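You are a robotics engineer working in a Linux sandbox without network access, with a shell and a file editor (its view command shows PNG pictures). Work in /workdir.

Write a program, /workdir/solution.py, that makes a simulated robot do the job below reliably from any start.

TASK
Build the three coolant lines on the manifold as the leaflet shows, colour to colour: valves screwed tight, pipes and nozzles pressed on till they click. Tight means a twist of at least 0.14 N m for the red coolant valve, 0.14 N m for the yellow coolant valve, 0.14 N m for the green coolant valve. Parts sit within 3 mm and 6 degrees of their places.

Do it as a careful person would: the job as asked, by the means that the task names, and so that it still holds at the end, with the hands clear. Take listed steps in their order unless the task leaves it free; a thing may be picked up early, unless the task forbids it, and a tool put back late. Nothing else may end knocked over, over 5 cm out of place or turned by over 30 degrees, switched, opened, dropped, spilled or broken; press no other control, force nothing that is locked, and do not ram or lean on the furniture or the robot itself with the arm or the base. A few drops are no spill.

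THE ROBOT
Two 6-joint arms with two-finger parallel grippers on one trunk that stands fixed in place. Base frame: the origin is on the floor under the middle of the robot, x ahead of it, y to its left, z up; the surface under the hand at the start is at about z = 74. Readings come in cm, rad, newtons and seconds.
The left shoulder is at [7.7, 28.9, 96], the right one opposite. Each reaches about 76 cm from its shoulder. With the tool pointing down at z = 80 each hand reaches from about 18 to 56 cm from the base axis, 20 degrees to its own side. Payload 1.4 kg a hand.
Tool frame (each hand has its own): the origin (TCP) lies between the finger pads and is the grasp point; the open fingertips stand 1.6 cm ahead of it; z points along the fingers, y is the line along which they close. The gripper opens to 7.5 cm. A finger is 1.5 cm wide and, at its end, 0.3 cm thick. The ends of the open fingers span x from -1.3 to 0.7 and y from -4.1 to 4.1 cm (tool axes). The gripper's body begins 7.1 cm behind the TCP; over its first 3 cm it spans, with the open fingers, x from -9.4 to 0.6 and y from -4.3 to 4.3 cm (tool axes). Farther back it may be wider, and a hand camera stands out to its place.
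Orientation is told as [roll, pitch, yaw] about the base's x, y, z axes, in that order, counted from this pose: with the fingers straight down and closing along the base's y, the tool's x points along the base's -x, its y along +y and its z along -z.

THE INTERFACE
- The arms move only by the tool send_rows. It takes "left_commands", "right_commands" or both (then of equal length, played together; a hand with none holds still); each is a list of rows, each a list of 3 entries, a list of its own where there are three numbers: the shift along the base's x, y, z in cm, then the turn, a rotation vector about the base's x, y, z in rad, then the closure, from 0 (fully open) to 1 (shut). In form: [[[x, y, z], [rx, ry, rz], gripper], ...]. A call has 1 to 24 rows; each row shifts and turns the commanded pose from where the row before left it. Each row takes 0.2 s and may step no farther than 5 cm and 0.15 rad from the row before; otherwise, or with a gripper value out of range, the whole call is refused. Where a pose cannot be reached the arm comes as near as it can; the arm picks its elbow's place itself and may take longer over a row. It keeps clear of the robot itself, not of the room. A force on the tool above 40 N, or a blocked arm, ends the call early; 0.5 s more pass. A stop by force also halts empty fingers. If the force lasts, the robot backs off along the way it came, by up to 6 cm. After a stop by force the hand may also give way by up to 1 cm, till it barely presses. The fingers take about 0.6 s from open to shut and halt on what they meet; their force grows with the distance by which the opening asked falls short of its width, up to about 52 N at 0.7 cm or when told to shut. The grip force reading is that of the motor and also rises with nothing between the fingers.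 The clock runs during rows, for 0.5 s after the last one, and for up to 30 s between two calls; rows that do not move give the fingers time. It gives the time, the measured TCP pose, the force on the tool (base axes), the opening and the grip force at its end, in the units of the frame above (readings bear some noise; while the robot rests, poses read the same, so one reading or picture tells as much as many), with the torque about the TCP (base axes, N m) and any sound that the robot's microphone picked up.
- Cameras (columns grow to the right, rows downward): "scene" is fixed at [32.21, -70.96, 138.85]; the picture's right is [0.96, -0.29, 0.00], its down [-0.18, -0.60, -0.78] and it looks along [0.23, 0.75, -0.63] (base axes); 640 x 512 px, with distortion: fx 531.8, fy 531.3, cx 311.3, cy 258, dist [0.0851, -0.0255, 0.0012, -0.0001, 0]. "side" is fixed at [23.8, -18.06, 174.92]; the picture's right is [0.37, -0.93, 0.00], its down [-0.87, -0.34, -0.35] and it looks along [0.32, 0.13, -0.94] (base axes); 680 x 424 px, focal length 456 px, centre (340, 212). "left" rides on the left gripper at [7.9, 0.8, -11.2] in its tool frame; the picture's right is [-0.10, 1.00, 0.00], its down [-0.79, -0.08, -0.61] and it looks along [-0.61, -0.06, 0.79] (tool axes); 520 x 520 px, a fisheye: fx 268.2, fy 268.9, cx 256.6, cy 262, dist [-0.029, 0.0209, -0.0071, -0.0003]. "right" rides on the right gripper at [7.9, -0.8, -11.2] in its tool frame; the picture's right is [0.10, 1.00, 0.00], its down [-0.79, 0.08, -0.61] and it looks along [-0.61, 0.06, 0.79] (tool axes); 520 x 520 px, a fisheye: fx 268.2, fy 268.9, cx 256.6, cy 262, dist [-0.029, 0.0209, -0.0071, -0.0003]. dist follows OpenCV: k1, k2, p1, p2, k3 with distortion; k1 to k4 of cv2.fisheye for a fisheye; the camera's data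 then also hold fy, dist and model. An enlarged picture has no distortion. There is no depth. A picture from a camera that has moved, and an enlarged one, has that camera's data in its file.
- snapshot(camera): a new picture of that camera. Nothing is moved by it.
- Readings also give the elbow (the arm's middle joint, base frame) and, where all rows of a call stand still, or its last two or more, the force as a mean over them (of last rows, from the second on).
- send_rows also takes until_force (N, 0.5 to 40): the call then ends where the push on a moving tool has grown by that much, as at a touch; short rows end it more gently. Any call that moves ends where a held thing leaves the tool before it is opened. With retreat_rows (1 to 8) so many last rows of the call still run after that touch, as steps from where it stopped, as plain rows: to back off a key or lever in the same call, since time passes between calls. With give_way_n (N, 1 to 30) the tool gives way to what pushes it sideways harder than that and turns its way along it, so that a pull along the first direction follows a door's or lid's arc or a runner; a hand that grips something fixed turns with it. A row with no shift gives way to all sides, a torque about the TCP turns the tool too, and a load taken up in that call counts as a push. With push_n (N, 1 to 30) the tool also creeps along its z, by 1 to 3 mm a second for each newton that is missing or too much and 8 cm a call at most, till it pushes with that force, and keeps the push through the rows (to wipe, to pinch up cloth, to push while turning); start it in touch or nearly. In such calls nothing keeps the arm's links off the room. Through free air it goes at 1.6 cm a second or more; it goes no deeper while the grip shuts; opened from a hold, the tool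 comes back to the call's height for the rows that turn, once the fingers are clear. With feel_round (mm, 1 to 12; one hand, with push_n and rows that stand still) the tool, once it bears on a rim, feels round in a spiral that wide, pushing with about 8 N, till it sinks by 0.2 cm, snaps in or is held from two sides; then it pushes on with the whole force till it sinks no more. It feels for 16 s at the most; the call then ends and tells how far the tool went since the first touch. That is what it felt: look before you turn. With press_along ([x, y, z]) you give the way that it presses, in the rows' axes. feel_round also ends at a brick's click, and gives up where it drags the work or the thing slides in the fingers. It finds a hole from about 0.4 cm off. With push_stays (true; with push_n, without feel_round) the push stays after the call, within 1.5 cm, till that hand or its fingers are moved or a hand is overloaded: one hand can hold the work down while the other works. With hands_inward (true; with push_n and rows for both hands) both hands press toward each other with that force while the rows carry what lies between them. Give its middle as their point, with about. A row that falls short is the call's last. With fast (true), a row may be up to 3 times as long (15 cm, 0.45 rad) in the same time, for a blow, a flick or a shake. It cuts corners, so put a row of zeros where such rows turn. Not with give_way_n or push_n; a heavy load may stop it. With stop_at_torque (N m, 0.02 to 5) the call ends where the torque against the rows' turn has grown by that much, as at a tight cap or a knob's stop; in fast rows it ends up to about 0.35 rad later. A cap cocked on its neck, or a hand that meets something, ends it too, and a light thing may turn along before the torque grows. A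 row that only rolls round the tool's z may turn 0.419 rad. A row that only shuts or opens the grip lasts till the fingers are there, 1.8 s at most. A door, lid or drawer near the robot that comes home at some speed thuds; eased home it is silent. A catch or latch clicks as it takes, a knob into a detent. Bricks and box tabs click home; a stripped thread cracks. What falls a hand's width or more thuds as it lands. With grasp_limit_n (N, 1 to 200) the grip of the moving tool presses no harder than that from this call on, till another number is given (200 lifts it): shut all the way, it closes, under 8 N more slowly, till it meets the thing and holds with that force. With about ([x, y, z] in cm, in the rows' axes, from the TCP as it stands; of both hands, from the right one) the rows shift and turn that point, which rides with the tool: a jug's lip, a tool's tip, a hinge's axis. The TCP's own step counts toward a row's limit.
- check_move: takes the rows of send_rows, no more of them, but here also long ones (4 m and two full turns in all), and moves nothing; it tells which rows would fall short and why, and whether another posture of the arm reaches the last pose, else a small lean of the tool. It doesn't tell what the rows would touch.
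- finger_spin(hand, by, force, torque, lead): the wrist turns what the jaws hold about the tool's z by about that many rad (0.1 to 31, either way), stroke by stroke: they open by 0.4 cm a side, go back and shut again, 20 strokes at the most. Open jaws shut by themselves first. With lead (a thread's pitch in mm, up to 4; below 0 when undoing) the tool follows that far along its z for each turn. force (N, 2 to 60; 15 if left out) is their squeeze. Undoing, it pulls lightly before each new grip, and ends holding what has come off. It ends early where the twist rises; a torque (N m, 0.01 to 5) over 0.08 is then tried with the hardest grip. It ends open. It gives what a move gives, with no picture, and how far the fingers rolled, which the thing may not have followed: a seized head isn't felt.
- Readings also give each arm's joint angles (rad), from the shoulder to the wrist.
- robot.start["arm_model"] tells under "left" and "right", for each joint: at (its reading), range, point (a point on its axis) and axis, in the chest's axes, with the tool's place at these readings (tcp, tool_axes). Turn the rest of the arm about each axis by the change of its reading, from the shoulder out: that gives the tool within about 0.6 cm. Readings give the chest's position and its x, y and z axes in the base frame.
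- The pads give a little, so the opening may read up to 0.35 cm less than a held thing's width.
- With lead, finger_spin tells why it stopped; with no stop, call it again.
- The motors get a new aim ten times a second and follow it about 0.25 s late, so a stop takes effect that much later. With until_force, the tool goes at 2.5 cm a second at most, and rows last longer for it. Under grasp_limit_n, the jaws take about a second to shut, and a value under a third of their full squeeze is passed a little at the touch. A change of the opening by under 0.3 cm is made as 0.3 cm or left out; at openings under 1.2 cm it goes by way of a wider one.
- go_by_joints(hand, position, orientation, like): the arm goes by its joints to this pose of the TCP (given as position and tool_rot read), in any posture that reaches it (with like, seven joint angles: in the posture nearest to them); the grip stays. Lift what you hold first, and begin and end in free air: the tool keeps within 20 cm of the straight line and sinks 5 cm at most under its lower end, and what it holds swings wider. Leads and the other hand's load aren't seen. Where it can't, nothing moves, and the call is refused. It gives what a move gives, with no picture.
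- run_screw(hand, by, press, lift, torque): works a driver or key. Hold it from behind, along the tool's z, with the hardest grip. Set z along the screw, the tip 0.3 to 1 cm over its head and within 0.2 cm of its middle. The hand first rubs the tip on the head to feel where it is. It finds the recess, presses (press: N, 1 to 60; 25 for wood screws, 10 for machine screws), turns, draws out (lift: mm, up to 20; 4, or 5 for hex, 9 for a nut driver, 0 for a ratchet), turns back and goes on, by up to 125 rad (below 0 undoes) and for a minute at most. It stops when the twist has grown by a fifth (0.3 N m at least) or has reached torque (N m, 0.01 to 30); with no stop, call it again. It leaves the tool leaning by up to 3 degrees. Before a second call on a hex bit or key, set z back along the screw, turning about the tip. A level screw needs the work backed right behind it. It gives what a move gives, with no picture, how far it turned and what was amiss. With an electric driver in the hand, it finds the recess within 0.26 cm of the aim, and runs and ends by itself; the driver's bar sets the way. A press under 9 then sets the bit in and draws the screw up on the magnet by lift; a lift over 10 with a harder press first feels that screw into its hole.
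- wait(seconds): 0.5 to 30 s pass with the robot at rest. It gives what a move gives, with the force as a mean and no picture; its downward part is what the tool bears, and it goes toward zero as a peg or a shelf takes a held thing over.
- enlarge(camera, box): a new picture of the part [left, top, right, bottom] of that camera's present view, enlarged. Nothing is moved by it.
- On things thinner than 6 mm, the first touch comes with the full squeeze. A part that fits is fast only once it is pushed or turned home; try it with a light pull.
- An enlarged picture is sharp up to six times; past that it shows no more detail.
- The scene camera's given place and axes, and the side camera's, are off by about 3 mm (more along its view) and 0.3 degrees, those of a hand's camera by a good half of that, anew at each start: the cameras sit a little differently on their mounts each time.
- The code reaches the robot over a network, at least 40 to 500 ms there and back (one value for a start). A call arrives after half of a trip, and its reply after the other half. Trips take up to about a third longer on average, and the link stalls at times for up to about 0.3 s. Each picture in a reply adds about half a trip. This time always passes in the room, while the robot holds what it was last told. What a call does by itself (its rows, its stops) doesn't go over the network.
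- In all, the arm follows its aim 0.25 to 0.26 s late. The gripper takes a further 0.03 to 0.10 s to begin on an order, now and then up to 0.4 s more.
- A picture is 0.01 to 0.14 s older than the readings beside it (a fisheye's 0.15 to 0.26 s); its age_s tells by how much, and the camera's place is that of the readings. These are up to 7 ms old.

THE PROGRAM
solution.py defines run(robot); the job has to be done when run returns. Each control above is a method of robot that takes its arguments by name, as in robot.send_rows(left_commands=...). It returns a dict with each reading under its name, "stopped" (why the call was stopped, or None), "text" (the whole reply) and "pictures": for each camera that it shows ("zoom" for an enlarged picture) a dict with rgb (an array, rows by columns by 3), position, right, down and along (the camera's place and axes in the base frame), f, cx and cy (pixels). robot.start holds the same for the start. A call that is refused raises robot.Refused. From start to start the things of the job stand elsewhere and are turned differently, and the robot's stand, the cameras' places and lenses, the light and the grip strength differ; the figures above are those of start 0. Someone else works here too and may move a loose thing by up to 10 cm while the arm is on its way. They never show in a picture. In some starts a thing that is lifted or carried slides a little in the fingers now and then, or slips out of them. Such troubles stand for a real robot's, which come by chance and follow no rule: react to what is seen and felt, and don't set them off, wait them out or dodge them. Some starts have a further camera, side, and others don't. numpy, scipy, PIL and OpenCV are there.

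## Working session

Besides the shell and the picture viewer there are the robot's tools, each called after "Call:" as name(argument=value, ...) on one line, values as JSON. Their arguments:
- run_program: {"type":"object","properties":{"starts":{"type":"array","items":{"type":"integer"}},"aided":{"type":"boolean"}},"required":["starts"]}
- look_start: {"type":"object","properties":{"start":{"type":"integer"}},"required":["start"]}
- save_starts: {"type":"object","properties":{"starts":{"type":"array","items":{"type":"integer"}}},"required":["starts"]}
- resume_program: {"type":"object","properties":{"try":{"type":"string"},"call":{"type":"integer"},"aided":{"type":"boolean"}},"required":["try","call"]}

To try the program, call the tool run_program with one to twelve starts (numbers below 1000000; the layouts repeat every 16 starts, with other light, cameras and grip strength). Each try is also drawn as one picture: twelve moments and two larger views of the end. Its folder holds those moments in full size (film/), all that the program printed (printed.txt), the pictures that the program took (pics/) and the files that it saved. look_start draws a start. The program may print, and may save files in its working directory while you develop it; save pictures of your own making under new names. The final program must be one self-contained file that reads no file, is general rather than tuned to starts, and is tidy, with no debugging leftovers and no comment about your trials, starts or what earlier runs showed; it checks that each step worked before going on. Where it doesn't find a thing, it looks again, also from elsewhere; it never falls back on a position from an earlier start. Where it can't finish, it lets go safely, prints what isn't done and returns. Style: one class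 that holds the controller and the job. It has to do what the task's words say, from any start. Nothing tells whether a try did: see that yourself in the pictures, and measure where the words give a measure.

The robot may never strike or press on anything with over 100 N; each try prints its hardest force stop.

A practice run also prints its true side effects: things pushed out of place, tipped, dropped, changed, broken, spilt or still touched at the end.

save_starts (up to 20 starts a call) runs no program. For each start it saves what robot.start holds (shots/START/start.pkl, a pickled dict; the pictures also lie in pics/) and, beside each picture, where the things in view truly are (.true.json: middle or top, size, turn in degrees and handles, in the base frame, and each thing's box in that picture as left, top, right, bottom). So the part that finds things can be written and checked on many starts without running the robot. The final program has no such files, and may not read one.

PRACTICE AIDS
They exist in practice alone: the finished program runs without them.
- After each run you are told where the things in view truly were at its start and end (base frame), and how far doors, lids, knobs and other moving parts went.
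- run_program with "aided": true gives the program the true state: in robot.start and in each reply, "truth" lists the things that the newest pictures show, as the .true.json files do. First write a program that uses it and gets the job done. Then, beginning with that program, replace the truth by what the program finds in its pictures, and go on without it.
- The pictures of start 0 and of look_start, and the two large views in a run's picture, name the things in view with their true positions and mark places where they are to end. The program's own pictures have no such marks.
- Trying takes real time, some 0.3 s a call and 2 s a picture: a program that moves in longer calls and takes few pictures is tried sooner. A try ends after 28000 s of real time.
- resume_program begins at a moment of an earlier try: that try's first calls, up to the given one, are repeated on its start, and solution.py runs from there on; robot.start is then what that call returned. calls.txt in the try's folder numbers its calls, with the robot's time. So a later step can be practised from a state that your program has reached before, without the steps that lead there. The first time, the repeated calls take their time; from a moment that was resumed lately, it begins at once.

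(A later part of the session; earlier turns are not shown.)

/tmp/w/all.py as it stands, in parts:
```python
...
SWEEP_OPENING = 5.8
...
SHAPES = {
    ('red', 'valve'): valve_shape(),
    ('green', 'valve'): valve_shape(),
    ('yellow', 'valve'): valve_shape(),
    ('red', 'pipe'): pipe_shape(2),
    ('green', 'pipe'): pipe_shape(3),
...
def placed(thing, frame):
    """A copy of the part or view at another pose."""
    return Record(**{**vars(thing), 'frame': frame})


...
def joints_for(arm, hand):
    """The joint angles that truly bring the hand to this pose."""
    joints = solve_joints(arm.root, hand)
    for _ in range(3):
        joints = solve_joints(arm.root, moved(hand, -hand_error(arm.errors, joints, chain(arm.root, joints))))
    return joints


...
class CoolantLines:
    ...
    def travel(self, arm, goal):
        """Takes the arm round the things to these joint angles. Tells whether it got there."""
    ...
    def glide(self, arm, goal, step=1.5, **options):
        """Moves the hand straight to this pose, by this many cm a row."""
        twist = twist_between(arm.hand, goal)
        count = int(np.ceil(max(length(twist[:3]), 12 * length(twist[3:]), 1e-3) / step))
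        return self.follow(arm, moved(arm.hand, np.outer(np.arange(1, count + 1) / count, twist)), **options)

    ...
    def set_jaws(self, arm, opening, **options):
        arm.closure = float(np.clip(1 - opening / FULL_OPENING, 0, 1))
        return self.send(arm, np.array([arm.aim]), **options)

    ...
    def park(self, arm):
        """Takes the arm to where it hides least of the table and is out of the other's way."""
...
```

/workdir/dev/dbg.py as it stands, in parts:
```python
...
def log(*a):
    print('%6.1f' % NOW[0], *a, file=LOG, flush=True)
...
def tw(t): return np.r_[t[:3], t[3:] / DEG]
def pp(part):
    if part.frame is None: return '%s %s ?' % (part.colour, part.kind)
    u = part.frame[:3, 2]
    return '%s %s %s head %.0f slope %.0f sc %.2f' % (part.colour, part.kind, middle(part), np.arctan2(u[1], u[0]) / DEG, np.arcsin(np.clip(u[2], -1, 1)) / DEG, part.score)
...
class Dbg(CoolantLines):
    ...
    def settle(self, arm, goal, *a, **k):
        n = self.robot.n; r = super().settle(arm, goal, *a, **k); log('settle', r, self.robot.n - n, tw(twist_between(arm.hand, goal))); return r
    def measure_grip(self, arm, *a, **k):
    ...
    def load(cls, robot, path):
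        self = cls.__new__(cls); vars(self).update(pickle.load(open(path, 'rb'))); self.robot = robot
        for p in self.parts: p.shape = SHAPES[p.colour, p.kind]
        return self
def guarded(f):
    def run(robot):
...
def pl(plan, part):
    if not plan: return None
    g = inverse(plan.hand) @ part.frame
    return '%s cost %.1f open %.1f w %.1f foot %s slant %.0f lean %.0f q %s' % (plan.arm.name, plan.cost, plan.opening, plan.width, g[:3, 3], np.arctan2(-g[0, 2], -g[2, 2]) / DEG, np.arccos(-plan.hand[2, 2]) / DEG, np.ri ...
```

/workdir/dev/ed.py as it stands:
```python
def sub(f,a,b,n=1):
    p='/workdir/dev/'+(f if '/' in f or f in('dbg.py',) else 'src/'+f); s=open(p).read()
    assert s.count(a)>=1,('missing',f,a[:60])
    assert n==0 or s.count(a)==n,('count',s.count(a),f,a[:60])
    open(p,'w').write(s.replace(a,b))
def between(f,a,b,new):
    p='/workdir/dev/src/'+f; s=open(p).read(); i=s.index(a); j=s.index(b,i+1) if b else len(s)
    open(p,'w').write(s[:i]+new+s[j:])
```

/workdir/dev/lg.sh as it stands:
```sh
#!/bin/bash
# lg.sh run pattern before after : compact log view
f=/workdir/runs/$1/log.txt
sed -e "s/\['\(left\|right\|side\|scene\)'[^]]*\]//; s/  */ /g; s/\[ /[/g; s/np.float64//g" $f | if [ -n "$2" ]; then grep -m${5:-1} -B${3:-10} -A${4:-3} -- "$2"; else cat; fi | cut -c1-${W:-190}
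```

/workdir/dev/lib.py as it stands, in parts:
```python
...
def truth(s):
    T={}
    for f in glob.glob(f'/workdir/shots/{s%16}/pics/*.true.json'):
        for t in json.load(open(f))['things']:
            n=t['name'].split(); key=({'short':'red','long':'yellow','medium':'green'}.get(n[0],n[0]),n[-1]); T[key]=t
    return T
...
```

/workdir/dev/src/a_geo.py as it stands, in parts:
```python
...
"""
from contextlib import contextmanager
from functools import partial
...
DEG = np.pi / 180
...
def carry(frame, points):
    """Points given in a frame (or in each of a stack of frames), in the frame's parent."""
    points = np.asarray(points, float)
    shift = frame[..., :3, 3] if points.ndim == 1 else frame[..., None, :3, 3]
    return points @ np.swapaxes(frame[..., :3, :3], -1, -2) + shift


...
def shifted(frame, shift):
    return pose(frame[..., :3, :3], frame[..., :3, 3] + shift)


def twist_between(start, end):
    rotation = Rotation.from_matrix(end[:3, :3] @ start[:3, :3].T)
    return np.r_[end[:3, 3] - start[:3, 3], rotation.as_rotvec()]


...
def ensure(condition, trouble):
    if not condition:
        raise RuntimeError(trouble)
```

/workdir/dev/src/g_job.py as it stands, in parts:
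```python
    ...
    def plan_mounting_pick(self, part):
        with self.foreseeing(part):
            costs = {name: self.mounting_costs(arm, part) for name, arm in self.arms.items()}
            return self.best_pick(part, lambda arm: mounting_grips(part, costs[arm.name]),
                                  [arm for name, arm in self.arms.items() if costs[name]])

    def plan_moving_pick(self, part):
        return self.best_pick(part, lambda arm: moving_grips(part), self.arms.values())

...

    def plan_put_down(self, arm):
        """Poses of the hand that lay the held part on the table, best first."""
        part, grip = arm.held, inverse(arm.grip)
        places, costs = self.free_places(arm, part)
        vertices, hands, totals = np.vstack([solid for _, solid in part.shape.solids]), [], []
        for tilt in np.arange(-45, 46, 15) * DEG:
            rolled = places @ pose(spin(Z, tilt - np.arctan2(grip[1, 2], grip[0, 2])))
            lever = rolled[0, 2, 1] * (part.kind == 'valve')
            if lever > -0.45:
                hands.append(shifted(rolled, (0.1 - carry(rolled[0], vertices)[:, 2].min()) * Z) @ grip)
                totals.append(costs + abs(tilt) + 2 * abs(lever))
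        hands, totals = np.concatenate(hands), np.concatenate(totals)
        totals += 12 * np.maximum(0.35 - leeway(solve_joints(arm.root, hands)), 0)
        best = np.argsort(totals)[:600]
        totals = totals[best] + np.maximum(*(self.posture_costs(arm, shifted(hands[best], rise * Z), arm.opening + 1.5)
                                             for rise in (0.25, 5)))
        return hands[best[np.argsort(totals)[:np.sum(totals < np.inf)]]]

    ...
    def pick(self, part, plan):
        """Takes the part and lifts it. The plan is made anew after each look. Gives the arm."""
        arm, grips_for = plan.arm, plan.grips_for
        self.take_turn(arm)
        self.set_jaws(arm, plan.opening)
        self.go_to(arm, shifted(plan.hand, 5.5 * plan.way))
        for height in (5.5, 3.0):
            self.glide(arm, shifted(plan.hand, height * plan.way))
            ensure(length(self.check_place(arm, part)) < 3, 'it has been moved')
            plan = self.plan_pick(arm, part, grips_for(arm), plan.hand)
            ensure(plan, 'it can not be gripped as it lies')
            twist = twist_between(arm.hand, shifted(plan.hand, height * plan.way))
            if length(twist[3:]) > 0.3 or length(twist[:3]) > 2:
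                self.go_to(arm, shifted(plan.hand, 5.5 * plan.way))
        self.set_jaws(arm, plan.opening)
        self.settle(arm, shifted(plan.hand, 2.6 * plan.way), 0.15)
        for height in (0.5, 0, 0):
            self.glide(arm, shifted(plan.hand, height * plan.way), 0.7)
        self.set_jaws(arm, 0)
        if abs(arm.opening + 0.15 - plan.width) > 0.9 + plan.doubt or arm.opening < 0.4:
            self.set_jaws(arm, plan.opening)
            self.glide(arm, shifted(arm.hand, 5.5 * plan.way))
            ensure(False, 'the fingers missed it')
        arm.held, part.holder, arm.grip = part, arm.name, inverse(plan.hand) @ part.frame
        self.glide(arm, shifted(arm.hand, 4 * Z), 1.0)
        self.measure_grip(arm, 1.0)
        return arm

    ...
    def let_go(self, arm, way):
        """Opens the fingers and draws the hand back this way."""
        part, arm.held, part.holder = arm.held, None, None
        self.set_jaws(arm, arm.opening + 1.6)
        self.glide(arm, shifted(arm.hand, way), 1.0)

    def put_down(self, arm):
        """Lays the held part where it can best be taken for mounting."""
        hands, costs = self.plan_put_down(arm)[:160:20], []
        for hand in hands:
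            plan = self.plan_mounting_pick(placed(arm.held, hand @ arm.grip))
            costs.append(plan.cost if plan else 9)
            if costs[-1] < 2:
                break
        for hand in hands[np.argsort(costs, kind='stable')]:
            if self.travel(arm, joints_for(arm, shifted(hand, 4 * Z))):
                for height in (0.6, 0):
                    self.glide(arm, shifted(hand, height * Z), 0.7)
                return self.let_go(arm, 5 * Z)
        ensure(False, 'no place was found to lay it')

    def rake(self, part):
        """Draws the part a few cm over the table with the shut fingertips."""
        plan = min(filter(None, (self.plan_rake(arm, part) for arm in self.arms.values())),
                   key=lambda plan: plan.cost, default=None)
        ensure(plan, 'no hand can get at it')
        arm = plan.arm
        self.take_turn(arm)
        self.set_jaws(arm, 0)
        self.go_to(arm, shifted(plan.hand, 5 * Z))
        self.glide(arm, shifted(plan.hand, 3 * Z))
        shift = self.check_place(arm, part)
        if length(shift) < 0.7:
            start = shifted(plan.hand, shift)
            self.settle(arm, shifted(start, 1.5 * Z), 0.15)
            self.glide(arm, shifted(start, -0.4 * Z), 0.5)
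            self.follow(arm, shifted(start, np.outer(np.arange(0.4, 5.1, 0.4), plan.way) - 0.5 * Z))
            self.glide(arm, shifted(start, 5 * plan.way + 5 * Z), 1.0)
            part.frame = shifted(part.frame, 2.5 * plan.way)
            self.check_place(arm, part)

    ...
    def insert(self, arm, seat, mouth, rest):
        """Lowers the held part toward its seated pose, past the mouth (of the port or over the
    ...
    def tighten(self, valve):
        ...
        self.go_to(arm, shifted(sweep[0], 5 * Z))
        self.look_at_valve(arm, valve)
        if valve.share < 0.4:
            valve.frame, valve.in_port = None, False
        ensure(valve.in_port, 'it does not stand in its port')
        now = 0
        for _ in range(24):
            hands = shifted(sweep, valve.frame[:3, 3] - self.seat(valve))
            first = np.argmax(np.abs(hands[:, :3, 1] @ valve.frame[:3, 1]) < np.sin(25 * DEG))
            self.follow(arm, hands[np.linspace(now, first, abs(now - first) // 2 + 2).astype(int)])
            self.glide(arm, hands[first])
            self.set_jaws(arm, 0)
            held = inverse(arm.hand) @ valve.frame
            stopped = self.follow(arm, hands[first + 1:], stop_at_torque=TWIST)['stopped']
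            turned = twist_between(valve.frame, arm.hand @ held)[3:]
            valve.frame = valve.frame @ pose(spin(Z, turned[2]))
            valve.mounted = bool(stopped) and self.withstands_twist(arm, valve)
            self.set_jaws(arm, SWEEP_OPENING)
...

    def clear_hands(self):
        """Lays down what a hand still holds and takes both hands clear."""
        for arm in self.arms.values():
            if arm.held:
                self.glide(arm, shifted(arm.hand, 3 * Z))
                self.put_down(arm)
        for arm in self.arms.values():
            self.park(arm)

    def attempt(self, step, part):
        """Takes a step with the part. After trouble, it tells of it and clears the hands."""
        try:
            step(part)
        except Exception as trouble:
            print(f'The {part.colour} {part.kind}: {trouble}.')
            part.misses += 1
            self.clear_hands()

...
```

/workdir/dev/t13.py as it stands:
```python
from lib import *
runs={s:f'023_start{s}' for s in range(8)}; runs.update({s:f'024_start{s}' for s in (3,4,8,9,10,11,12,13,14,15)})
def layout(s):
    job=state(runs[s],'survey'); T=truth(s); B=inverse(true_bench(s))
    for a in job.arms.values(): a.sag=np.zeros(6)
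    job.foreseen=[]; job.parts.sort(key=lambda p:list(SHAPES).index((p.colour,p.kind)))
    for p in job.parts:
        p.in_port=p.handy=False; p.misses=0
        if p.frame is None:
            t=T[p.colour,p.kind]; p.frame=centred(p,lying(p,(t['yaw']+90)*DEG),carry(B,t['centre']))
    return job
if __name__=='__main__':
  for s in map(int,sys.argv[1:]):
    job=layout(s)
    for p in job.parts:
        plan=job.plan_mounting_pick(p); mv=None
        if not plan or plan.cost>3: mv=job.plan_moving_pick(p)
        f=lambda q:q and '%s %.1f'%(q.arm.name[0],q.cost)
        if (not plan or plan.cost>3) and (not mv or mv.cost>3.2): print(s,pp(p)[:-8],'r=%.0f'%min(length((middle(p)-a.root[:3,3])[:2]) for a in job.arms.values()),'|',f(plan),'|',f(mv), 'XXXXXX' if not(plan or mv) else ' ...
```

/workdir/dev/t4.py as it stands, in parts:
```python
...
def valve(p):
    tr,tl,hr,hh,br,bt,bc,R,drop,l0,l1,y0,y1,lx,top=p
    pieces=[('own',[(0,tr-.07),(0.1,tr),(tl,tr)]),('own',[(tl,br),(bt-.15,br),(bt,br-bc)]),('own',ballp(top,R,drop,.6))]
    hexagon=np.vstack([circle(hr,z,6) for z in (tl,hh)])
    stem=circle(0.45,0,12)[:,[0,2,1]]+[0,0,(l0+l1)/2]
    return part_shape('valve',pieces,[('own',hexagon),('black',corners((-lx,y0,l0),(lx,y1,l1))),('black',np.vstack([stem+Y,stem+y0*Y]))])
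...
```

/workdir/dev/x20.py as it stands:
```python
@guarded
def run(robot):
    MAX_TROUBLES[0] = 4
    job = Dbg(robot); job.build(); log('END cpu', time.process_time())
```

```bash
cd /workdir/dev; cat > /tmp/p2.py <<'EOF'
import sys; sys.path.insert(0,'/workdir/dev')
from ed import *
sub('g_job.py',"""            first = np.argmax(np.abs(hands[:, :3, 1] @ valve.frame[:3, 1]) < np.sin(25 * DEG))
""","""            lever_sides = np.abs(hands[:-5, :3, 1] @ valve.frame[:3, 1])
            first = np.argmax(lever_sides <= max(np.sin(25 * DEG), lever_sides.min()))
""")
sub('g_job.py','''    def plan_put_down(self, arm):
        """Poses of the hand that lay the held part on the table, best first."""''','''    def plan_put_down(self, arm, height):
        """Poses of the hand that lay the held part this high over the table, best first."""''')
sub('g_job.py',"(0.1 - carry(rolled[0], vertices)","(height - carry(rolled[0], vertices)")
between('g_job.py','    def put_down(self','    def rake(','''    def put_down(self, arm):
        """Lays the held part where it can best be taken for mounting."""
        for height in (0.1, 1.2, 3):
            hands, costs = self.plan_put_down(arm, height)[:160:20], []
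            for hand in hands:
                plan = self.plan_mounting_pick(placed(arm.held, shifted(hand, (0.1 - height) * Z) @ arm.grip))
                costs.append(plan.cost if plan else 9)
                if costs[-1] < 2:
                    break
            for hand in hands[np.argsort(costs, kind='stable')]:
                if self.travel(arm, joints_for(arm, shifted(hand, 4 * Z))):
                    part = arm.held
                    self.glide(arm, shifted(hand, 0.7 * Z), 0.7, free=True)
                    self.glide(arm, hand, 0.7)
                    self.let_go(arm, 5 * Z)
                    part.frame = shifted(part.frame, (0.1 - height) * Z)
                    return
        ensure(False, 'no place was found to lay it')

''')
between('g_job.py','    def clear_hands(self','    def attempt(','''    def clear_hands(self):
        """Lays down what a hand still holds, lets go of what is fast and parks both arms."""
        for arm in self.arms.values():
            for _ in range(3):
                with suppress(RuntimeError):
                    if arm.held:
                        self.glide(arm, shifted(arm.hand, 3 * Z))
                        self.put_down(arm)
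            if arm.closure == 1 and arm.opening > 0.5 and not arm.held:
                self.set_jaws(arm, SWEEP_OPENING)
        for arm in self.arms.values():
            for _ in range(2):
                if not self.park(arm):
                    self.glide(arm, shifted(arm.hand, 5 * Z))

''')
sub('a_geo.py','from contextlib import contextmanager','from contextlib import contextmanager, suppress')
sub('g_job.py',"""            self.glide(arm, shifted(plan.hand, height * plan.way))
            ensure(length""","""            self.glide(arm, shifted(plan.hand, height * plan.way), free=True)
            ensure(length""")
sub('g_job.py',"""        self.glide(arm, shifted(plan.hand, 3 * Z))
        shift =""","""        self.glide(arm, shifted(plan.hand, 3 * Z), free=True)
        shift =""")
sub('x20.py' if 0 else './x20.py','MAX_TROUBLES[0] = 4','MAX_TROUBLES[0] = 6')
sub('dbg.py',"log('settle', r, self.robot.n - n, tw(twist_between(arm.hand, goal)))","log('settle', r, self.robot.n - n, tw(twist_between(arm.hand, goal)), 'sag', arm.sag / DEG)")
sub('dbg.py',"        for p in self.parts: p.shape = SHAPES[p.colour, p.kind]\n","        for p in self.parts: p.shape = SHAPES[p.colour, p.kind]\n        for a in self.arms.values(): a.sag = getattr(a, 'sag', np.zeros(6))\n")
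EOF
python3 /tmp/p2.py; ./mk.sh x20.py; cat > t17.py <<'EOF'
from t13 import *
# valve roll check on survey pictures
for s in (7,9,12,13):
    job=layout(s); T=truth(s)
    for p in job.parts[:3]:
        print(s,pp(p),T[p.colour,p.kind]['centre'][2],'lever z %.2f'%p.frame[2,1], pl(job.plan_moving_pick(p),p))
EOF
python3 t17.py
```

```text
7 red valve [ 5.06 14.98  1.19] head 164 slope 0 sc 0.66 75.5 lever z -0.06 left cost 2.3 open 4.1 w 2.3 foot [-0.52  0.    1.24] slant -70 lean 20 q [-26.  68.  48.  41.  -3.  -8.]
7 green valve [18.8  25.52  1.32] head 150 slope -1 sc 0.92 75.2 lever z -0.04 left cost 1.9 open 5.0 w 3.2 foot [-2.3   0.44  2.63] slant -50 lean 41 q [-9. 68. 54. 15. 14. 17.]
7 yellow valve [28.89 31.15  1.35] head -103 slope 1 sc 0.75 75.2 lever z -0.05 None
9 red valve [-1.66 14.71  1.38] head 4 slope -4 sc 0.81 75.5 lever z -0.04 left cost 3.6 open 5.0 w 3.2 foot [ 1.5  -0.43  1.05] slant 90 lean 13 q [-22.  67.  52.  62.  13. -25.]
9 green valve [-5.87  2.47  1.51] head 130 slope -9 sc 0.70 75.1 lever z 0.01 right cost 1.5 open 5.0 w 3.2 foot [-3.55  0.44  1.33] slant -80 lean 19 q [36. 51. 81. 48. 20. 86.]
9 yellow valve [-5.63 -2.77  1.49] head -83 slope 1 sc 0.75 75.2 lever z -0.06 right cost 3.8 open 4.1 w 2.3 foot [-4.29  0.    3.53] slant -60 lean 31 q [ 19.  35. 113.  14. -26. -77.]
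12 red valve [-2.49 22.83  1.17] head 67 slope -0 sc 0.66 75.5 lever z 0.01 left cost 4.1 open 3.2 w 1.4 foot [-0.54  0.    0.95] slant -100 lean 10 q [-31.  54.  79.  52.  -9.  79.]
12 green valve [12.59  9.44  1.43] head 42 slope 0 sc 0.90 75.2 lever z -0.02 left cost 3.8 open 7.4 w 5.6 foot [ 0.  -2.8  0.7] slant 140 lean 40 q [-23.  77.  38.  30.  16.  17.]
12 yellow valve [26.06 20.98  1.49] head -10 slope 0 sc 0.76 75.2 lever z -0.04 None
13 red valve [ 4.3  40.18  1.25] head 123 slope -0 sc 0.75 75.2 lever z -0.05 left cost 1.2 open 5.0 w 3.2 foot [-3.    0.44  0.7 ] slant -90 lean 0 q [-1. 66. 55. 60. -0. 55.]
13 green valve [-2.62 30.53  1.3 ] head -106 slope -5 sc 0.62 75.5 lever z 0.08 left cost 5.0 open 3.2 w 2.3 foot [-4.65  0.    2.74] slant -70 lean 25 q [-17.  47.  90.  44. -24. -92.]
13 yellow valve [27.4 29.3  1.2] head -94 slope 0 sc 0.00 75.2 lever z 0.00 None
```

Call:
run_program(starts=[2,7,1,14,3,4,9,13])

```text
start 2: the program ran to its end; ended at 207 s after 114 calls; force stops 0; side effects: coolant valve yellow is still touched; picture: runs/028_start2/film.png
truly, at the start (base frame, cm): red coolant valve middle [46.0, 13.0, 75.2], turned 141.0 degrees; short jointed pipe middle [58.6, -22.0, 75.2], turned -162.0 degrees; red needle nozzle middle [57.5, -15.4, 74.9], turned -58.0 degrees; yellow coolant valve middle [52.7, 6.3, 75.6], turned 133.0 degrees; long jointed pipe middle [52.5, -27.4, 81.1], turned -90.0 degrees; yellow wide nozzle middle [39.7, 20.0, 75.1], turned -32.0 degrees; green coolant valve middle [40.3, -2.2, 75.2], turned 10.0 degrees; medium jointed pipe middle [52.5, -34.0, 80.1], turned -90.0 degrees; green shower nozzle middle [61.2, 22.4, 75.4], turned 179.0 degrees
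truly, at the end (base frame, cm): red coolant valve middle [35.1, 31.8, 75.2], turned 133.0 degrees; short jointed pipe middle [58.6, -22.0, 75.2], turned -162.0 degrees; red needle nozzle middle [57.5, -15.4, 74.9], turned -58.0 degrees; yellow coolant valve middle [52.3, 6.5, 81.1], turned 129.0 degrees; long jointed pipe middle [52.5, -27.4, 81.1], turned -90.0 degrees; yellow wide nozzle middle [39.7, 20.0, 75.1], turned -32.0 degrees; green coolant valve middle [40.3, -2.2, 75.2], turned 10.0 degrees; medium jointed pipe middle [52.5, -34.0, 80.1], turned -90.0 degrees; green shower nozzle middle [61.2, 22.4, 75.4], turned 179.0 degrees; leaflet middle [76.6, 0.9, 87.3], turned -87.0 degrees
The yellow valve: it has shifted in the fingers.
Stopped: need at least one array to concatenate.
Not done: the red valve is not mounted.
Not done: the green valve is not mounted.
Not done: the yellow valve is not mounted.
Not done: the red pipe is not mounted.
Not done: the green pipe is not mounted.
Not done: the yellow pipe is not mounted.
Not done: the red nozzle is not mounted.
Not done: the green nozzle is not mounted.
Not done: the yellow nozzle is not mounted.

start 7: the program ran to its end; ended at 597 s after 453 calls; force stops 0; side effects: none; picture: runs/028_start7/film.png
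truly, at the start (base frame, cm): red coolant valve middle [55.0, 7.3, 75.5], turned 74.0 degrees; short jointed pipe middle [47.2, -31.1, 75.6], turned 106.0 degrees; red needle nozzle middle [34.9, 18.5, 74.9], turned -122.0 degrees; yellow coolant valve middle [79.3, 23.5, 75.2], turned -13.0 degrees; long jointed pipe middle [52.5, -27.4, 81.1], turned -90.0 degrees; yellow wide nozzle middle [68.0, 26.2, 75.1], turned -76.0 degrees; green coolant valve middle [68.6, 17.7, 75.2], turned -120.0 degrees; medium jointed pipe middle [52.5, -34.0, 80.1], turned -90.0 degrees; green shower nozzle middle [58.5, 24.9, 75.4], turned -128.0 degrees
truly, at the end (base frame, cm): red coolant valve middle [47.4, 37.6, 75.2], turned 17.0 degrees; short jointed pipe middle [30.7, 5.9, 75.2], turned -180.0 degrees; red needle nozzle middle [34.9, 18.5, 74.9], turned -122.0 degrees; yellow coolant valve middle [80.1, 24.8, 75.2], turned -75.0 degrees; long jointed pipe middle [52.5, -27.4, 81.1], turned -90.0 degrees; yellow wide nozzle middle [29.2, -7.7, 75.1], turned 121.0 degrees; green coolant valve middle [26.0, -16.6, 75.2], turned 120.0 degrees; medium jointed pipe middle [52.5, -34.0, 80.1], turned -90.0 degrees; green shower nozzle middle [34.7, 37.7, 75.4], turned 122.0 degrees
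The red valve: the fingers missed it.
The yellow valve: no hand can get at it.
The red pipe: it slipped out of the fingers.
The red valve: it slipped out of the fingers.
The yellow valve: it is no longer where it was seen.
The yellow valve: it can not be gripped as it lies.
Stopped: too many troubles.
Not done: the red valve is not mounted.
Not done: the green valve is not mounted.
Not done: the yellow valve is not mounted.
Not done: the red pipe is not mounted.
Not done: the green pipe is not mounted.
Not done: the yellow pipe is not mounted.
Not done: the red nozzle is not mounted.
Not done: the green nozzle is not mounted.
Not done: the yellow nozzle is not mounted.

start 1: the program ran to its end; ended at 1163 s after 722 calls; force stops 12, the hardest at 63 N; side effects: none; picture: runs/028_start1/film.png
truly, at the start (base frame, cm): red coolant valve middle [68.0, 19.4, 75.2], turned -136.0 degrees; short jointed pipe middle [31.3, -21.7, 75.2], turned 72.0 degrees; red needle nozzle middle [48.1, 26.3, 74.9], turned 126.0 degrees; yellow coolant valve middle [60.4, -13.8, 75.2], turned 179.0 degrees; long jointed pipe middle [52.5, -27.4, 81.1], turned -90.0 degrees; yellow wide nozzle middle [55.9, 30.4, 75.1], turned 10.0 degrees; green coolant valve middle [36.7, 9.3, 75.2], turned -12.0 degrees; medium jointed pipe middle [52.5, -34.0, 80.1], turned -90.0 degrees; green shower nozzle middle [58.4, -0.1, 75.4], turned -80.0 degrees
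truly, at the end (base frame, cm): red coolant valve middle [49.6, 0.0, 80.2], turned -87.0 degrees; short jointed pipe middle [31.7, -21.8, 75.2], turned -18.0 degrees; red needle nozzle middle [46.5, 22.5, 74.9], turned 126.0 degrees; yellow coolant valve middle [32.5, -40.0, 75.1], turned 22.0 degrees; long jointed pipe middle [52.5, -27.4, 81.1], turned -90.0 degrees; yellow wide nozzle middle [34.7, 22.3, 75.1], turned 15.0 degrees; green coolant valve middle [36.7, 9.3, 75.2], turned -12.0 degrees; medium jointed pipe middle [52.5, -34.0, 80.1], turned -90.0 degrees; green shower nozzle middle [26.4, 4.4, 75.4], turned -41.0 degrees
The yellow valve: it slipped out of the fingers.
The red valve: it does not get tight.
The green valve: the fingers missed it.
The yellow valve: the fingers missed it.
The red valve: row 1 steps farther than a row can; nothing moved.
The green valve: row 1 steps farther than a row can; nothing moved.
Stopped: row 1 steps farther than a row can; nothing moved.
Not done: the red valve is not mounted.
Not done: the green valve is not mounted.
Not done: the yellow valve is not mounted.
Not done: the red pipe is not mounted.
Not done: the green pipe is not mounted.
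Not done: the yellow pipe is not mounted.
Not done: the red nozzle is not mounted.
Not done: the green nozzle is not mounted.
Not done: the yellow nozzle is not mounted.

start 14: the program ran to its end; ended at 1501 s after 1039 calls; force stops 1, the hardest at 40 N; side effects: none; picture: runs/028_start14/film.png
truly, at the start (base frame, cm): red coolant valve middle [63.9, 44.7, 75.2], turned -128.0 degrees; short jointed pipe middle [32.6, -34.1, 75.2], turned 134.0 degrees; red needle nozzle middle [42.6, 23.5, 74.9], turned -122.0 degrees; yellow coolant valve middle [69.0, 32.5, 75.2], turned -21.0 degrees; long jointed pipe middle [52.5, -17.4, 81.1], turned -90.0 degrees; yellow wide nozzle middle [68.0, 24.9, 75.1], turned -38.0 degrees; green coolant valve middle [50.6, 40.5, 75.4], turned 90.0 degrees; medium jointed pipe middle [52.5, -24.0, 80.1], turned -90.0 degrees; green shower nozzle middle [57.4, 18.8, 75.4], turned -126.0 degrees
truly, at the end (base frame, cm): red coolant valve middle [50.0, 10.4, 79.9], turned 179.0 degrees; short jointed pipe middle [50.0, 10.0, 85.8], turned -178.0 degrees; red needle nozzle middle [42.6, 23.5, 74.9], turned -122.0 degrees; yellow coolant valve middle [50.1, 2.8, 79.9], turned 169.0 degrees; long jointed pipe middle [52.5, -17.4, 81.1], turned -90.0 degrees; yellow wide nozzle middle [35.3, 41.6, 75.1], turned 100.0 degrees; green coolant valve middle [50.2, -4.7, 79.9], turned 139.0 degrees; medium jointed pipe middle [50.0, -5.0, 86.8], turned -108.0 degrees; green shower nozzle middle [34.7, -0.4, 75.4], turned -62.0 degrees
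The yellow valve: it does not stand in its port.
The yellow valve: row 1 steps farther than a row can; nothing moved.
The red pipe: it has been moved.
The yellow pipe: it is no longer where it was seen.
The yellow pipe: it is no longer where it was seen.
The yellow pipe: it is no longer where it was seen.
Stopped: too many troubles.
Not done: the yellow pipe is not mounted.
Not done: the red nozzle is not mounted.
Not done: the green nozzle is not mounted.
Not done: the yellow nozzle is not mounted.

start 3: the program ran to its end; ended at 710 s after 455 calls; force stops 0; side effects: none; picture: runs/028_start3/film.png
truly, at the start (base frame, cm): red coolant valve middle [44.3, -27.6, 75.2], turned -139.0 degrees; short jointed pipe middle [2.7, -53.1, 75.2], turned -112.0 degrees; red needle nozzle middle [48.1, 2.9, 74.9], turned 111.0 degrees; yellow coolant valve middle [58.3, -23.6, 75.2], turned -40.0 degrees; long jointed pipe middle [21.3, -53.0, 81.1], turned -135.0 degrees; yellow wide nozzle middle [42.4, -8.3, 75.1], turned 145.0 degrees; green coolant valve middle [73.6, -37.7, 75.2], turned -85.0 degrees; medium jointed pipe middle [16.6, -57.6, 80.1], turned -135.0 degrees; green shower nozzle middle [35.3, -49.9, 75.4], turned -88.0 degrees; leaflet middle [52.1, -55.4, 87.3], turned -134.0 degrees
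truly, at the end (base frame, cm): red coolant valve middle [66.3, -21.5, 75.1], turned -32.0 degrees; short jointed pipe middle [2.7, -53.1, 75.2], turned -112.0 degrees; red needle nozzle middle [43.8, 15.4, 74.9], turned 14.0 degrees; yellow coolant valve middle [33.8, -36.8, 79.9], turned 143.0 degrees; long jointed pipe middle [21.3, -53.0, 81.1], turned -135.0 degrees; yellow wide nozzle middle [42.4, -8.3, 75.1], turned 145.0 degrees; green coolant valve middle [73.6, -37.7, 75.2], turned -85.0 degrees; medium jointed pipe middle [16.6, -57.6, 80.1], turned -135.0 degrees; green shower nozzle middle [44.2, 3.1, 75.4], turned 55.0 degrees
The green valve: it is no longer where it was seen.
The green valve: it is no longer where it was seen.
The green valve: no hand can get at it.
The red valve: it can not be mounted with this grip.
The green valve: no hand can get at it.
The red valve: it slipped out of the fingers.
Stopped: too many troubles.
Not done: the red valve is not mounted.
Not done: the green valve is not mounted.
Not done: the red pipe is not mounted.
Not done: the green pipe is not mounted.
Not done: the yellow pipe is not mounted.
Not done: the red nozzle is not mounted.
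Not done: the green nozzle is not mounted.
Not done: the yellow nozzle is not mounted.

start 4: the program ran to its end; ended at 1647 s after 1088 calls; force stops 0; side effects: none; picture: runs/028_start4/film.png
truly, at the start (base frame, cm): red coolant valve middle [71.9, 13.1, 75.2], turned 18.0 degrees; short jointed pipe middle [45.0, -58.7, 75.2], turned 107.0 degrees; red needle nozzle middle [64.0, -6.8, 74.9], turned 94.0 degrees; yellow coolant valve middle [43.7, -25.2, 75.2], turned 163.0 degrees; long jointed pipe middle [52.5, -32.4, 81.1], turned -90.0 degrees; yellow wide nozzle middle [55.6, -11.0, 75.1], turned 177.0 degrees; green coolant valve middle [54.9, 32.1, 75.2], turned 31.0 degrees; medium jointed pipe middle [52.5, -39.0, 80.1], turned -90.0 degrees; green shower nozzle middle [43.8, -11.7, 75.4], turned 62.0 degrees
truly, at the end (base frame, cm): red coolant valve middle [49.8, -4.7, 79.9], turned -149.0 degrees; short jointed pipe middle [50.0, -5.0, 85.8], turned 168.0 degrees; red needle nozzle middle [50.0, -5.0, 91.3], turned 18.0 degrees; yellow coolant valve middle [49.7, -12.3, 79.9], turned -121.0 degrees; long jointed pipe middle [50.0, -12.5, 87.8], turned -136.0 degrees; yellow wide nozzle middle [24.4, -52.1, 75.7], turned -175.0 degrees; green coolant valve middle [50.0, -19.6, 79.9], turned 180.0 degrees; medium jointed pipe middle [50.0, -20.0, 86.8], turned -135.0 degrees; green shower nozzle middle [25.9, 3.4, 75.3], turned -31.0 degrees
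The yellow valve: it is no longer where it was seen.
The red nozzle: it slipped out of the fingers.
The yellow nozzle: it is no longer where it was seen.
The yellow valve: it slipped out of the fingers.
The red valve: it slipped out of the fingers.
The green nozzle: it has shifted in the fingers.
Stopped: too many troubles.
Not done: the green nozzle is not mounted.
Not done: the yellow nozzle is not mounted.

start 9: the program ran to its end; ended at 2513 s after 1613 calls; force stops 0; side effects: none; picture: runs/028_start9/film.png
truly, at the start (base frame, cm): red coolant valve middle [48.3, 7.5, 75.5], turned -80.0 degrees; short jointed pipe middle [56.1, -38.4, 75.9], turned 4.0 degrees; red needle nozzle middle [59.6, -0.8, 74.9], turned -120.0 degrees; yellow coolant valve middle [44.7, -10.2, 75.2], turned 8.0 degrees; long jointed pipe middle [52.5, -27.4, 81.1], turned -90.0 degrees; yellow wide nozzle middle [69.8, 13.4, 75.1], turned 117.0 degrees; green coolant valve middle [43.9, -5.3, 75.1], turned -146.0 degrees; medium jointed pipe middle [52.5, -34.0, 80.1], turned -90.0 degrees; green shower nozzle middle [78.4, 19.1, 75.4], turned 67.0 degrees
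truly, at the end (base frame, cm): red coolant valve middle [49.8, 0.3, 79.9], turned -142.0 degrees; short jointed pipe middle [50.0, 0.0, 85.8], turned -172.0 degrees; red needle nozzle middle [50.0, 0.0, 91.3], turned -157.0 degrees; yellow coolant valve middle [49.9, -7.2, 79.9], turned -158.0 degrees; long jointed pipe middle [50.0, -7.5, 87.8], turned -104.0 degrees; yellow wide nozzle middle [26.0, -10.7, 75.1], turned 123.0 degrees; green coolant valve middle [49.6, -14.9, 79.9], turned -111.0 degrees; medium jointed pipe middle [50.0, -15.0, 86.8], turned -119.0 degrees; green shower nozzle middle [33.5, -46.1, 75.4], turned -117.0 degrees
The green nozzle: it could not be laid handily.
The red nozzle: it does not go into its place.
The green nozzle: it does not go into its place.
The yellow nozzle: it does not go into its place.
The green nozzle: it has shifted in the fingers.
The yellow nozzle: it does not go into its place.
Stopped: too many troubles.
Not done: the green nozzle is not mounted.
Not done: the yellow nozzle is not mounted.

start 13: the program ran to its end; ended at 1301 s after 836 calls; force stops 4, the hardest at 52 N; side effects: none; picture: runs/028_start13/film.png
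truly, at the start (base frame, cm): red coolant valve middle [54.0, 32.6, 75.2], turned -147.0 degrees; short jointed pipe middle [42.9, -44.1, 75.2], turned -52.0 degrees; red needle nozzle middle [58.1, 3.2, 74.9], turned 61.0 degrees; yellow coolant valve middle [77.4, 21.8, 75.2], turned 176.0 degrees; long jointed pipe middle [52.5, -27.4, 81.1], turned -90.0 degrees; yellow wide nozzle middle [32.9, 7.5, 75.1], turned 2.0 degrees; green coolant valve middle [47.7, 22.8, 75.5], turned 169.0 degrees; medium jointed pipe middle [52.5, -34.0, 80.1], turned -90.0 degrees; green shower nozzle middle [61.7, -15.8, 75.4], turned 98.0 degrees
truly, at the end (base frame, cm): red coolant valve middle [50.1, 0.3, 80.2], turned 162.0 degrees; short jointed pipe middle [42.9, -44.1, 75.2], turned -52.0 degrees; red needle nozzle middle [37.6, -28.2, 74.9], turned 89.0 degrees; yellow coolant valve middle [49.7, -7.3, 79.9], turned -118.0 degrees; long jointed pipe middle [52.5, -27.4, 81.1], turned -90.0 degrees; yellow wide nozzle middle [32.9, 7.5, 75.1], turned 2.0 degrees; green coolant valve middle [49.9, -14.6, 79.9], turned -171.0 degrees; medium jointed pipe middle [52.5, -34.0, 80.1], turned -90.0 degrees; green shower nozzle middle [61.7, -15.8, 75.4], turned 98.0 degrees; leaflet middle [77.9, -7.3, 87.3], turned -87.0 degrees
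The yellow valve: it can not be gripped as it lies.
The red valve: it does not stand in its port.
The red valve: it does not stand in its port.
The red valve: it does not stand in its port.
The red valve: it is stuck above its seat.
The red valve: row 1 steps farther than a row can; nothing moved.
Stopped: too many troubles.
Not done: the red valve is not mounted.
Not done: the red pipe is not mounted.
Not done: the green pipe is not mounted.
Not done: the yellow pipe is not mounted.
Not done: the red nozzle is not mounted.
Not done: the green nozzle is not mounted.
Not done: the yellow nozzle is not mounted.
```

```bash
cd /workdir/dev; for s in 7 1 3 4; do echo "== $s"; W=170 ./lg.sh 028_start$s "TROUBLE.*slipped" 6 2 3 | grep -v "settle\|check_place"; done
```

```text
== 7
 229.2 replan right cost 1.6 open 4.1 w 2.3 foot [-4.2 0. 3.12] slant -60 lean 40 q [-6. 30. 132. -21. -14. -16.]
 237.8 measure right True fix 180.0 0.73 hand [0.03 -0.05 -0.06 0.06 -0.13 -0.25] [('red', 'pipe', (336.0), (0.74))]
 237.8 grip open 2.2 foot [-3.99 0.14 3.04] slant -59.4 skew -0.7 foot at [1.24 -22.31 6.21] tilt [-54.57 -14.86]
 237.8 picked 2.2
 244.6 call 163 send_rows STOP stopped in row 4 (right hand): the held thing left the tool; the commanded pose is now the measured one ['stopped in row 4 (right hand): th
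 244.6 TROUBLE red pipe RuntimeError('it slipped out of the fingers')
 248.8 SAVED 05 at call 164
 248.8 STEP 5 handy_pick green pipe [2.54 -26.58 6.14] head 164 slope 90 sc 0.80 cpu 111
--
 344.8 replan left cost 3.5 open 4.2 w 2.4 foot [-0.52 0.02 0.89] slant -70 lean 21 q [-26. 65. 54. 37. -4. -11.]
 348.0 measure left True fix 252.0 0.95 hand [-0. 0. -0.1 -0.02 -0.05 -0. ] [('red', 'valve', (275.0), (0.84))]
 348.0 replan left cost 3.9 open 4.2 w 2.4 foot [-0.52 0.02 0.89] slant -70 lean 21 q [-26. 65. 54. 37. -4. -11.]
 360.3 call 272 send_rows STOP stopped in row 4 (left hand): the held thing left the tool; the commanded pose is now the measured one ['stopped in row 4 (left hand): the 
 360.3 TROUBLE red valve RuntimeError('it slipped out of the fingers')
 364.5 SAVED 11 at call 273
 364.5 STEP 11 handy_pick yellow valve [29.67 30.87 1.79] head -107 slope 1 sc 0.59 cpu 148
== 1
 157.2 replan right cost 3.8 open 7.4 w 5.6 foot [-0. -2.8 1.05] slant 135 lean 30 q [17. 60. 66. 24. 7. 17.]
 171.6 measure right True fix 176.0 0.99 hand [0.03 -0.09 -0.05 0.06 0.05 -0. ] [('yellow', 'valve', (278.0), (0.77))]
 171.6 grip open 5.47 foot [0.07 -2.8 1.13] slant -3.6 skew 89.9 foot at [10.64 -8.89 4.63] tilt [-0.45 57.29]
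 171.6 picked 5.47
 178.0 call 114 send_rows STOP stopped in row 1 (right hand): the held thing left the tool; the commanded pose is now the measured one ['stopped in row 1 (right hand): th
 178.0 TROUBLE yellow valve RuntimeError('it slipped out of the fingers')
 180.3 SAVED 04 at call 115
 180.3 STEP 4 handy_pick red pipe [-18.63 -14.28 1.25] head 72 slope 0 sc 0.85 cpu 83
== 3
 703.1 measure left False fix 30.0 1.0 hand [0.02 -0.11 -0.02 0.05 -0.06 -0.12] [('red', 'valve', (356.0), (0.86))]
 703.1 grip open 3.19 foot [2.37 -0.06 2.23] slant 60.7 skew -0.4 foot at [-31.31 18.77 5.18] tilt [28.34 49.79]
 703.1 picked 3.19
 703.1 INSERT red valve [-68. 77. 38. 7. -30. -21.]
 707.2 call 454 send_rows STOP stopped in row 9 (left hand): the held thing left the tool; the commanded pose is now the measured one ['heard: thud', 'stopped in row 9 (l
 707.2 TROUBLE red valve RuntimeError('it slipped out of the fingers')
 709.9 END cpu 197.545215293
== 4
 328.9 replan right cost 5.1 open 4.2 w 2.4 foot [-0.38 -0. 0.91] slant -110 lean 24 q [14. 77. 36. 46. -5. 97.]
 344.6 measure right True fix 174.0 0.91 hand [-0.05 -0.05 -0.02 -0.12 -0.01 -0.02] [('red', 'nozzle', (215.0), (0.93))]
 344.6 grip open 2.22 foot [-0.16 -0.06 1.5 ] slant -105.2 skew 2.5 foot at [14.54 3.78 5.5 ] tilt [-4.36 56.53]
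 344.6 picked 2.22
 350.2 call 220 send_rows STOP stopped in row 12 (right hand): the held thing left the tool; the commanded pose is now the measured one ['stopped in row 12 (right hand): 
 350.2 TROUBLE red nozzle RuntimeError('it slipped out of the fingers')
 352.7 SAVED 08 at call 221
 352.7 STEP 8 handy_pick green nozzle [-6.18 0.84 1.38] head -119 slope 6 sc 0.91 cpu 129
--
 438.8 measure right True fix 160.0 0.8 hand [0.1 -0.06 0. 0.01 -0.14 0.2 ] [('yellow', 'valve', (134.0), (0.58))]
 438.8 recognise yellow ['valve'] [-10.48 -8.92 1.69] ['yellow valve [-10.51 -8.94 1.66] head 65 slope -5 sc 0.74'] 4.6s
 438.8 replan right cost 2.5 open 4.8 w 3.0 foot [3. -0.33 0.3 ] slant 90 lean 5 q [21. 44. 99. 43. 2. -41.]
 457.6 call 294 send_rows STOP stopped in row 4 (right hand): the held thing left the tool; the commanded pose is now the measured one ['stopped in row 4 (right hand): th
 457.6 TROUBLE yellow valve RuntimeError('it slipped out of the fingers')
 461.6 SAVED 11 at call 295
 461.6 STEP 11 handy_pick red nozzle [-13.71 -30.5 0.92] head -120 slope -14 sc 0.93 cpu 163
--
 555.0 measure left True fix 46.0 1.0 hand [-0.03 0.02 -0.04 0.08 0.19 0.02] [('red', 'valve', (423.0), (0.9))]
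 555.0 grip open 2.96 foot [2.84 -0.41 2.25] slant 59.3 skew -0.2 foot at [-17.38 40.23 5.15] tilt [43.72 36.93]
 555.0 picked 2.96
 555.0 INSERT red valve [-51. 65. 53. 47. -57. -77.]
 559.7 call 370 send_rows STOP stopped in row 8 (left hand): the held thing left the tool; the commanded pose is now the measured one ['stopped in row 8 (left hand): the 
 559.7 TROUBLE red valve RuntimeError('it slipped out of the fingers')
 561.7 SAVED 15 at call 371
 561.7 STEP 15 mount green valve [-21.09 26.89 1.27] head -75 slope -0 sc 0.83 cpu 191
```

```bash
cd /workdir/dev; W=175 ./lg.sh 028_start1 "INSERT red" 0 75 | grep -v "measure\|SAVED" | head -60
```

```text
 390.4 INSERT red valve [24. 41. 108. -21. -40. -26.]
 395.4 grip open 3.17 foot [2.73 -0.45 2.25] slant 59.3 skew -0.4 foot at [0.19 7.48 7.45] tilt [-1.07 0.24]
 398.5 settle True 2 [-0.12 -0.08 0.12 -0.32 0.21 -0.05] sag [0.1 -0.32 -0.17 0.06 -0.11 -0.04]
 398.5 grip open 3.17 foot [2.7 -0.45 2.3 ] slant 58.3 skew -0.4 foot at [0.16 7.62 5.05] tilt [-0.42 -1.28]
 405.6 inserted [-0.01 0.07 0.4 ] [-3.1 -3.2 2.2 0.26 -0.04 0.04]
 413.2 call 322 send_rows ["right hand out of reach, approached as far as the arm can: row 1 (row 1: the arm can't take that pose from this posture; short by 0.0 cm and 0.07 r
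 421.1 call 325 send_rows ['right hand out of reach, approached as far as the arm can: row 22 (row 22: joint 4 at its end (1 is at the shoulder); short by 0.5 cm and 0.07 rad)
 421.9 call 326 send_rows ['right hand out of reach, approached as far as the arm can: row 1 (row 1: joint 4 at its end (1 is at the shoulder); short by 0.9 cm and 0.052 rad)'
 421.9 valve red up 0.42 lever 61 off 1 share 0.53
 445.8 valve red up 0.35 lever -40 off 29 share 0.72
 473.4 valve red up 0.30 lever -172 off 23 share 0.71
 496.1 valve red up 0.30 lever 178 off 64 share 0.71
 519.1 valve red up 0.29 lever 161 off 44 share 0.75
 543.0 valve red up 0.29 lever 161 off 42 share 0.74
 566.8 valve red up 0.30 lever 174 off 56 share 0.72
 590.4 valve red up 0.30 lever 173 off 54 share 0.72
 614.2 valve red up 0.29 lever 178 off 61 share 0.70
 637.4 valve red up 0.29 lever 169 off 52 share 0.73
 660.4 valve red up 0.30 lever 177 off 57 share 0.69
 682.3 valve red up 0.30 lever 176 off 60 share 0.72
 705.1 valve red up 0.30 lever 166 off 52 share 0.70
 728.7 valve red up 0.30 lever 176 off 59 share 0.70
 752.0 valve red up 0.29 lever 168 off 52 share 0.72
 775.7 valve red up 0.30 lever 168 off 49 share 0.73
 799.5 valve red up 0.29 lever -179 off 62 share 0.70
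 822.4 valve red up 0.29 lever 179 off 66 share 0.73
 845.5 valve red up 0.29 lever 165 off 47 share 0.72
 869.5 valve red up 0.29 lever 163 off 46 share 0.75
 893.4 valve red up 0.29 lever 161 off 40 share 0.73
 917.0 valve red up 0.29 lever 179 off 60 share 0.69
 940.3 valve red up 0.29 lever 166 off 48 share 0.73
 964.1 valve red up 0.29 lever 179 off 63 share 0.72
 987.3 valve red up 0.29 lever -176 off 65 share 0.69
 987.3 TROUBLE red valve RuntimeError('it does not get tight')
 990.9 call 583 send_rows ['right hand out of reach, approached as far as the arm can: row 9 (row 9: joint 4 at its end (1 is at the shoulder); short by 1.0 cm and 0.035 rad)'
 996.0 STEP 12 mount green valve [-13.64 16.7 1.15] head -102 slope -0 sc 0.87 cpu 172
 996.0 PICK green valve [-13.64 16.7 1.15] head -102 slope -0 sc 0.87 left cost 1.2 open 5.0 w 3.2 foot [2.68 -0.44 2.25] slant 60 lean 30 q [-52. 59. 80. 58. -22. 49.]
 999.6 call 588 send_rows ['right hand out of reach, approached as far as the arm can: row 2 (row 2: joint 6 at its end (1 is at the shoulder); short by 1.0 cm and 0.017 rad)'
1004.9 call 590 send_rows ['left hand out of reach, approached as far as the arm can: row 18 (row 18: the arm would meet the other arm; short by 0.5 cm and 0.017 rad)']
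1005.7 call 591 send_rows ['left hand out of reach, approached as far as the arm can: row 1 (row 1: the arm would meet the other arm; short by 1.3 cm and 0.035 rad)']
1005.7 check_place [-0.01 0.07 0.01] green valve [-13.64 16.77 1.15] head -102 slope 1 sc 0.81
1005.7 replan left cost 1.2 open 5.0 w 3.2 foot [2.68 -0.44 2.25] slant 60 lean 29 q [-51. 57. 82. 56. -21. 49.]
1009.0 call 596 send_rows ['left hand out of reach, approached as far as the arm can: row 1 (row 1: the arm would meet the other arm; short by 1.6 cm and 0.035 rad)']
1009.0 check_place [0.07 -0.01 0.01] green valve [-13.58 16.76 1.16] head -102 slope 1 sc 0.83
1009.0 replan left cost 1.3 open 5.0 w 3.2 foot [2.68 -0.44 2.25] slant 60 lean 29 q [-51. 57. 82. 56. -21. 50.]
1013.9 call 603 send_rows ['left hand out of reach, approached as far as the arm can: row 1 (row 1: the arm would meet the other arm; short by 1.8 cm and 0.017 rad)']
```

```bash
cd /workdir/dev; grep "call 32[256] " ../runs/028_start1/log.txt | cut -c1-600; sed -n 318,330p ../runs/028_start1/calls.txt | cut -c1-200; echo; W=260 ./lg.sh 028_start14 "TROUBLE yellow valve" 14 14 1 | grep -v "SAVED" | cut -c1-230
```

```text
 413.2   call 322 send_rows   ["right hand out of reach, approached as far as the arm can: row 1 (row 1: the arm can't take that pose from this posture; short by 0.0 cm and 0.07 rad)"]
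 421.1   call 325 send_rows   ['right hand out of reach, approached as far as the arm can: row 22 (row 22: joint 4 at its end (1 is at the shoulder); short by 0.5 cm and 0.07 rad)']
 421.9   call 326 send_rows   ['right hand out of reach, approached as far as the arm can: row 1 (row 1: joint 4 at its end (1 is at the shoulder); short by 0.9 cm and 0.052 rad)']
318 404.6 s send_rows
319 405.6 s send_rows
320 410.5 s send_rows
321 411.4 s send_rows
322 413.2 s send_rows
323 414.8 s send_rows
324 415.9 s send_rows
325 421.1 s send_rows
326 421.9 s send_rows
327 422.0 s enlarge
328 422.1 s enlarge
329 422.3 s enlarge
330 425.4 s send_rows

 739.8 replan left cost 1.1 open 5.0 w 3.2 foot [2.68 -0.44 2.25] slant 60 lean 29 q [-29. 54. 90. 65. -12. 21.]
 743.6 settle True 1 [-0. -0.09 0.01 -0.06 0.14 -0.21] sag [-0.15 0.65 -0.95 0.35 -0.36 -0.01]
 749.6 measure left False fix 40.0 1.0 hand [0.03 0.04 0.05 0.07 -0. 0.06] [('yellow', 'valve', (397.0), (0.82))]
 749.6 grip open 3.17 foot [2.62 -0.47 2.3 ] slant 60.9 skew 0.0 foot at [-19.31 20.33 4.81] tilt [31.4 -47.92]
 749.6 picked 3.17
 749.6 INSERT yellow valve [-38. 39. 116. -31. -25. -19.]
 754.5 measure left True fix 355.0 0.88 hand [-0.01 -0. 0.07 -0. -0.11 0.2 ] [('yellow', 'valve', (264.0), (0.7))]
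 754.5 grip open 3.17 foot [2.58 -0.47 2.39] slant 60.5 skew 0.2 foot at [-0.22 -0.13 6.82] tilt [-0.87 -0.57]
 756.7 settle True 1 [0.04 -0.13 0.05 -0.09 -0.27 -0.36] sag [0.01 0.03 -0.75 0.73 -0.1 -0.04]
 756.7 measure left True fix 340.0 0.87 hand [0.06 -0.01 0.03 -0.08 -0.02 -0.11] [('yellow', 'valve', (243.0), (0.65))]
 756.7 grip open 3.17 foot [2.6 -0.46 2.34] slant 60.5 skew 0.1 foot at [-0.07 0.15 5.16] tilt [0.32 -0.21]
 763.4 inserted [-0.03 0.02 0.35] [-2.6 1.9 2.3 0.01 -0.01 0.02]
 773.6 measure left True fix 146.0 0.52 hand [0.02 -0.1 -0.04 -0.08 0. -0.05] [('yellow', 'valve', (94.0), (0.39))]
 773.6 valve yellow up 0.44 lever 50 off -0 share 0.39
 773.6 TROUBLE yellow valve RuntimeError('it does not stand in its port')
 779.9 STEP 13 mount yellow valve ? cpu 166
 779.9 recognise yellow ['valve'] [2.99 -8.36 1.5 ] [] 2.1s
 779.9 recognise yellow ['valve'] [2.99 -8.36 1.5 ] [] 2.2s
 799.5 measure left True fix 151.0 0.84 hand [0.08 0.07 0.01 0.07 0.1 0. ] []
 799.5 recognise yellow ['valve'] [-1.15 -5.01 1.5 ] [] 5.8s
 818.7 measure right False fix 29.0 0.97 hand [0. 0.04 -0.01 0.11 -0.02 -0.03] []
 829.5 measure left False fix 21.0 0.84 hand [0.04 -0.02 0.02 -0.05 -0.07 0.04] []
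 839.0 measure right True fix 53.0 0.91 hand [-0.02 0.05 0.08 0.53 0.23 0.05] []
 848.1 measure left True fix 66.0 1.0 hand [0.01 -0.03 -0.01 0. 0.07 -0.13] []
 856.7 measure right True fix 97.0 0.8 hand [0.03 0.04 -0.05 0.04 -0.08 0.01] []
 856.7 upright ['yellow valve [0.03 -0.02 6.39] head 37 slope 90 sc 0.58']
 866.4 measure left True fix 284.0 0.97 hand [-0.12 0.1 0. 0.31 0.36 -0.08] [('yellow', 'valve', (165.0), (0.68))]
 866.4 valve yellow up 0.42 lever 50 off 0 share 0.68
```

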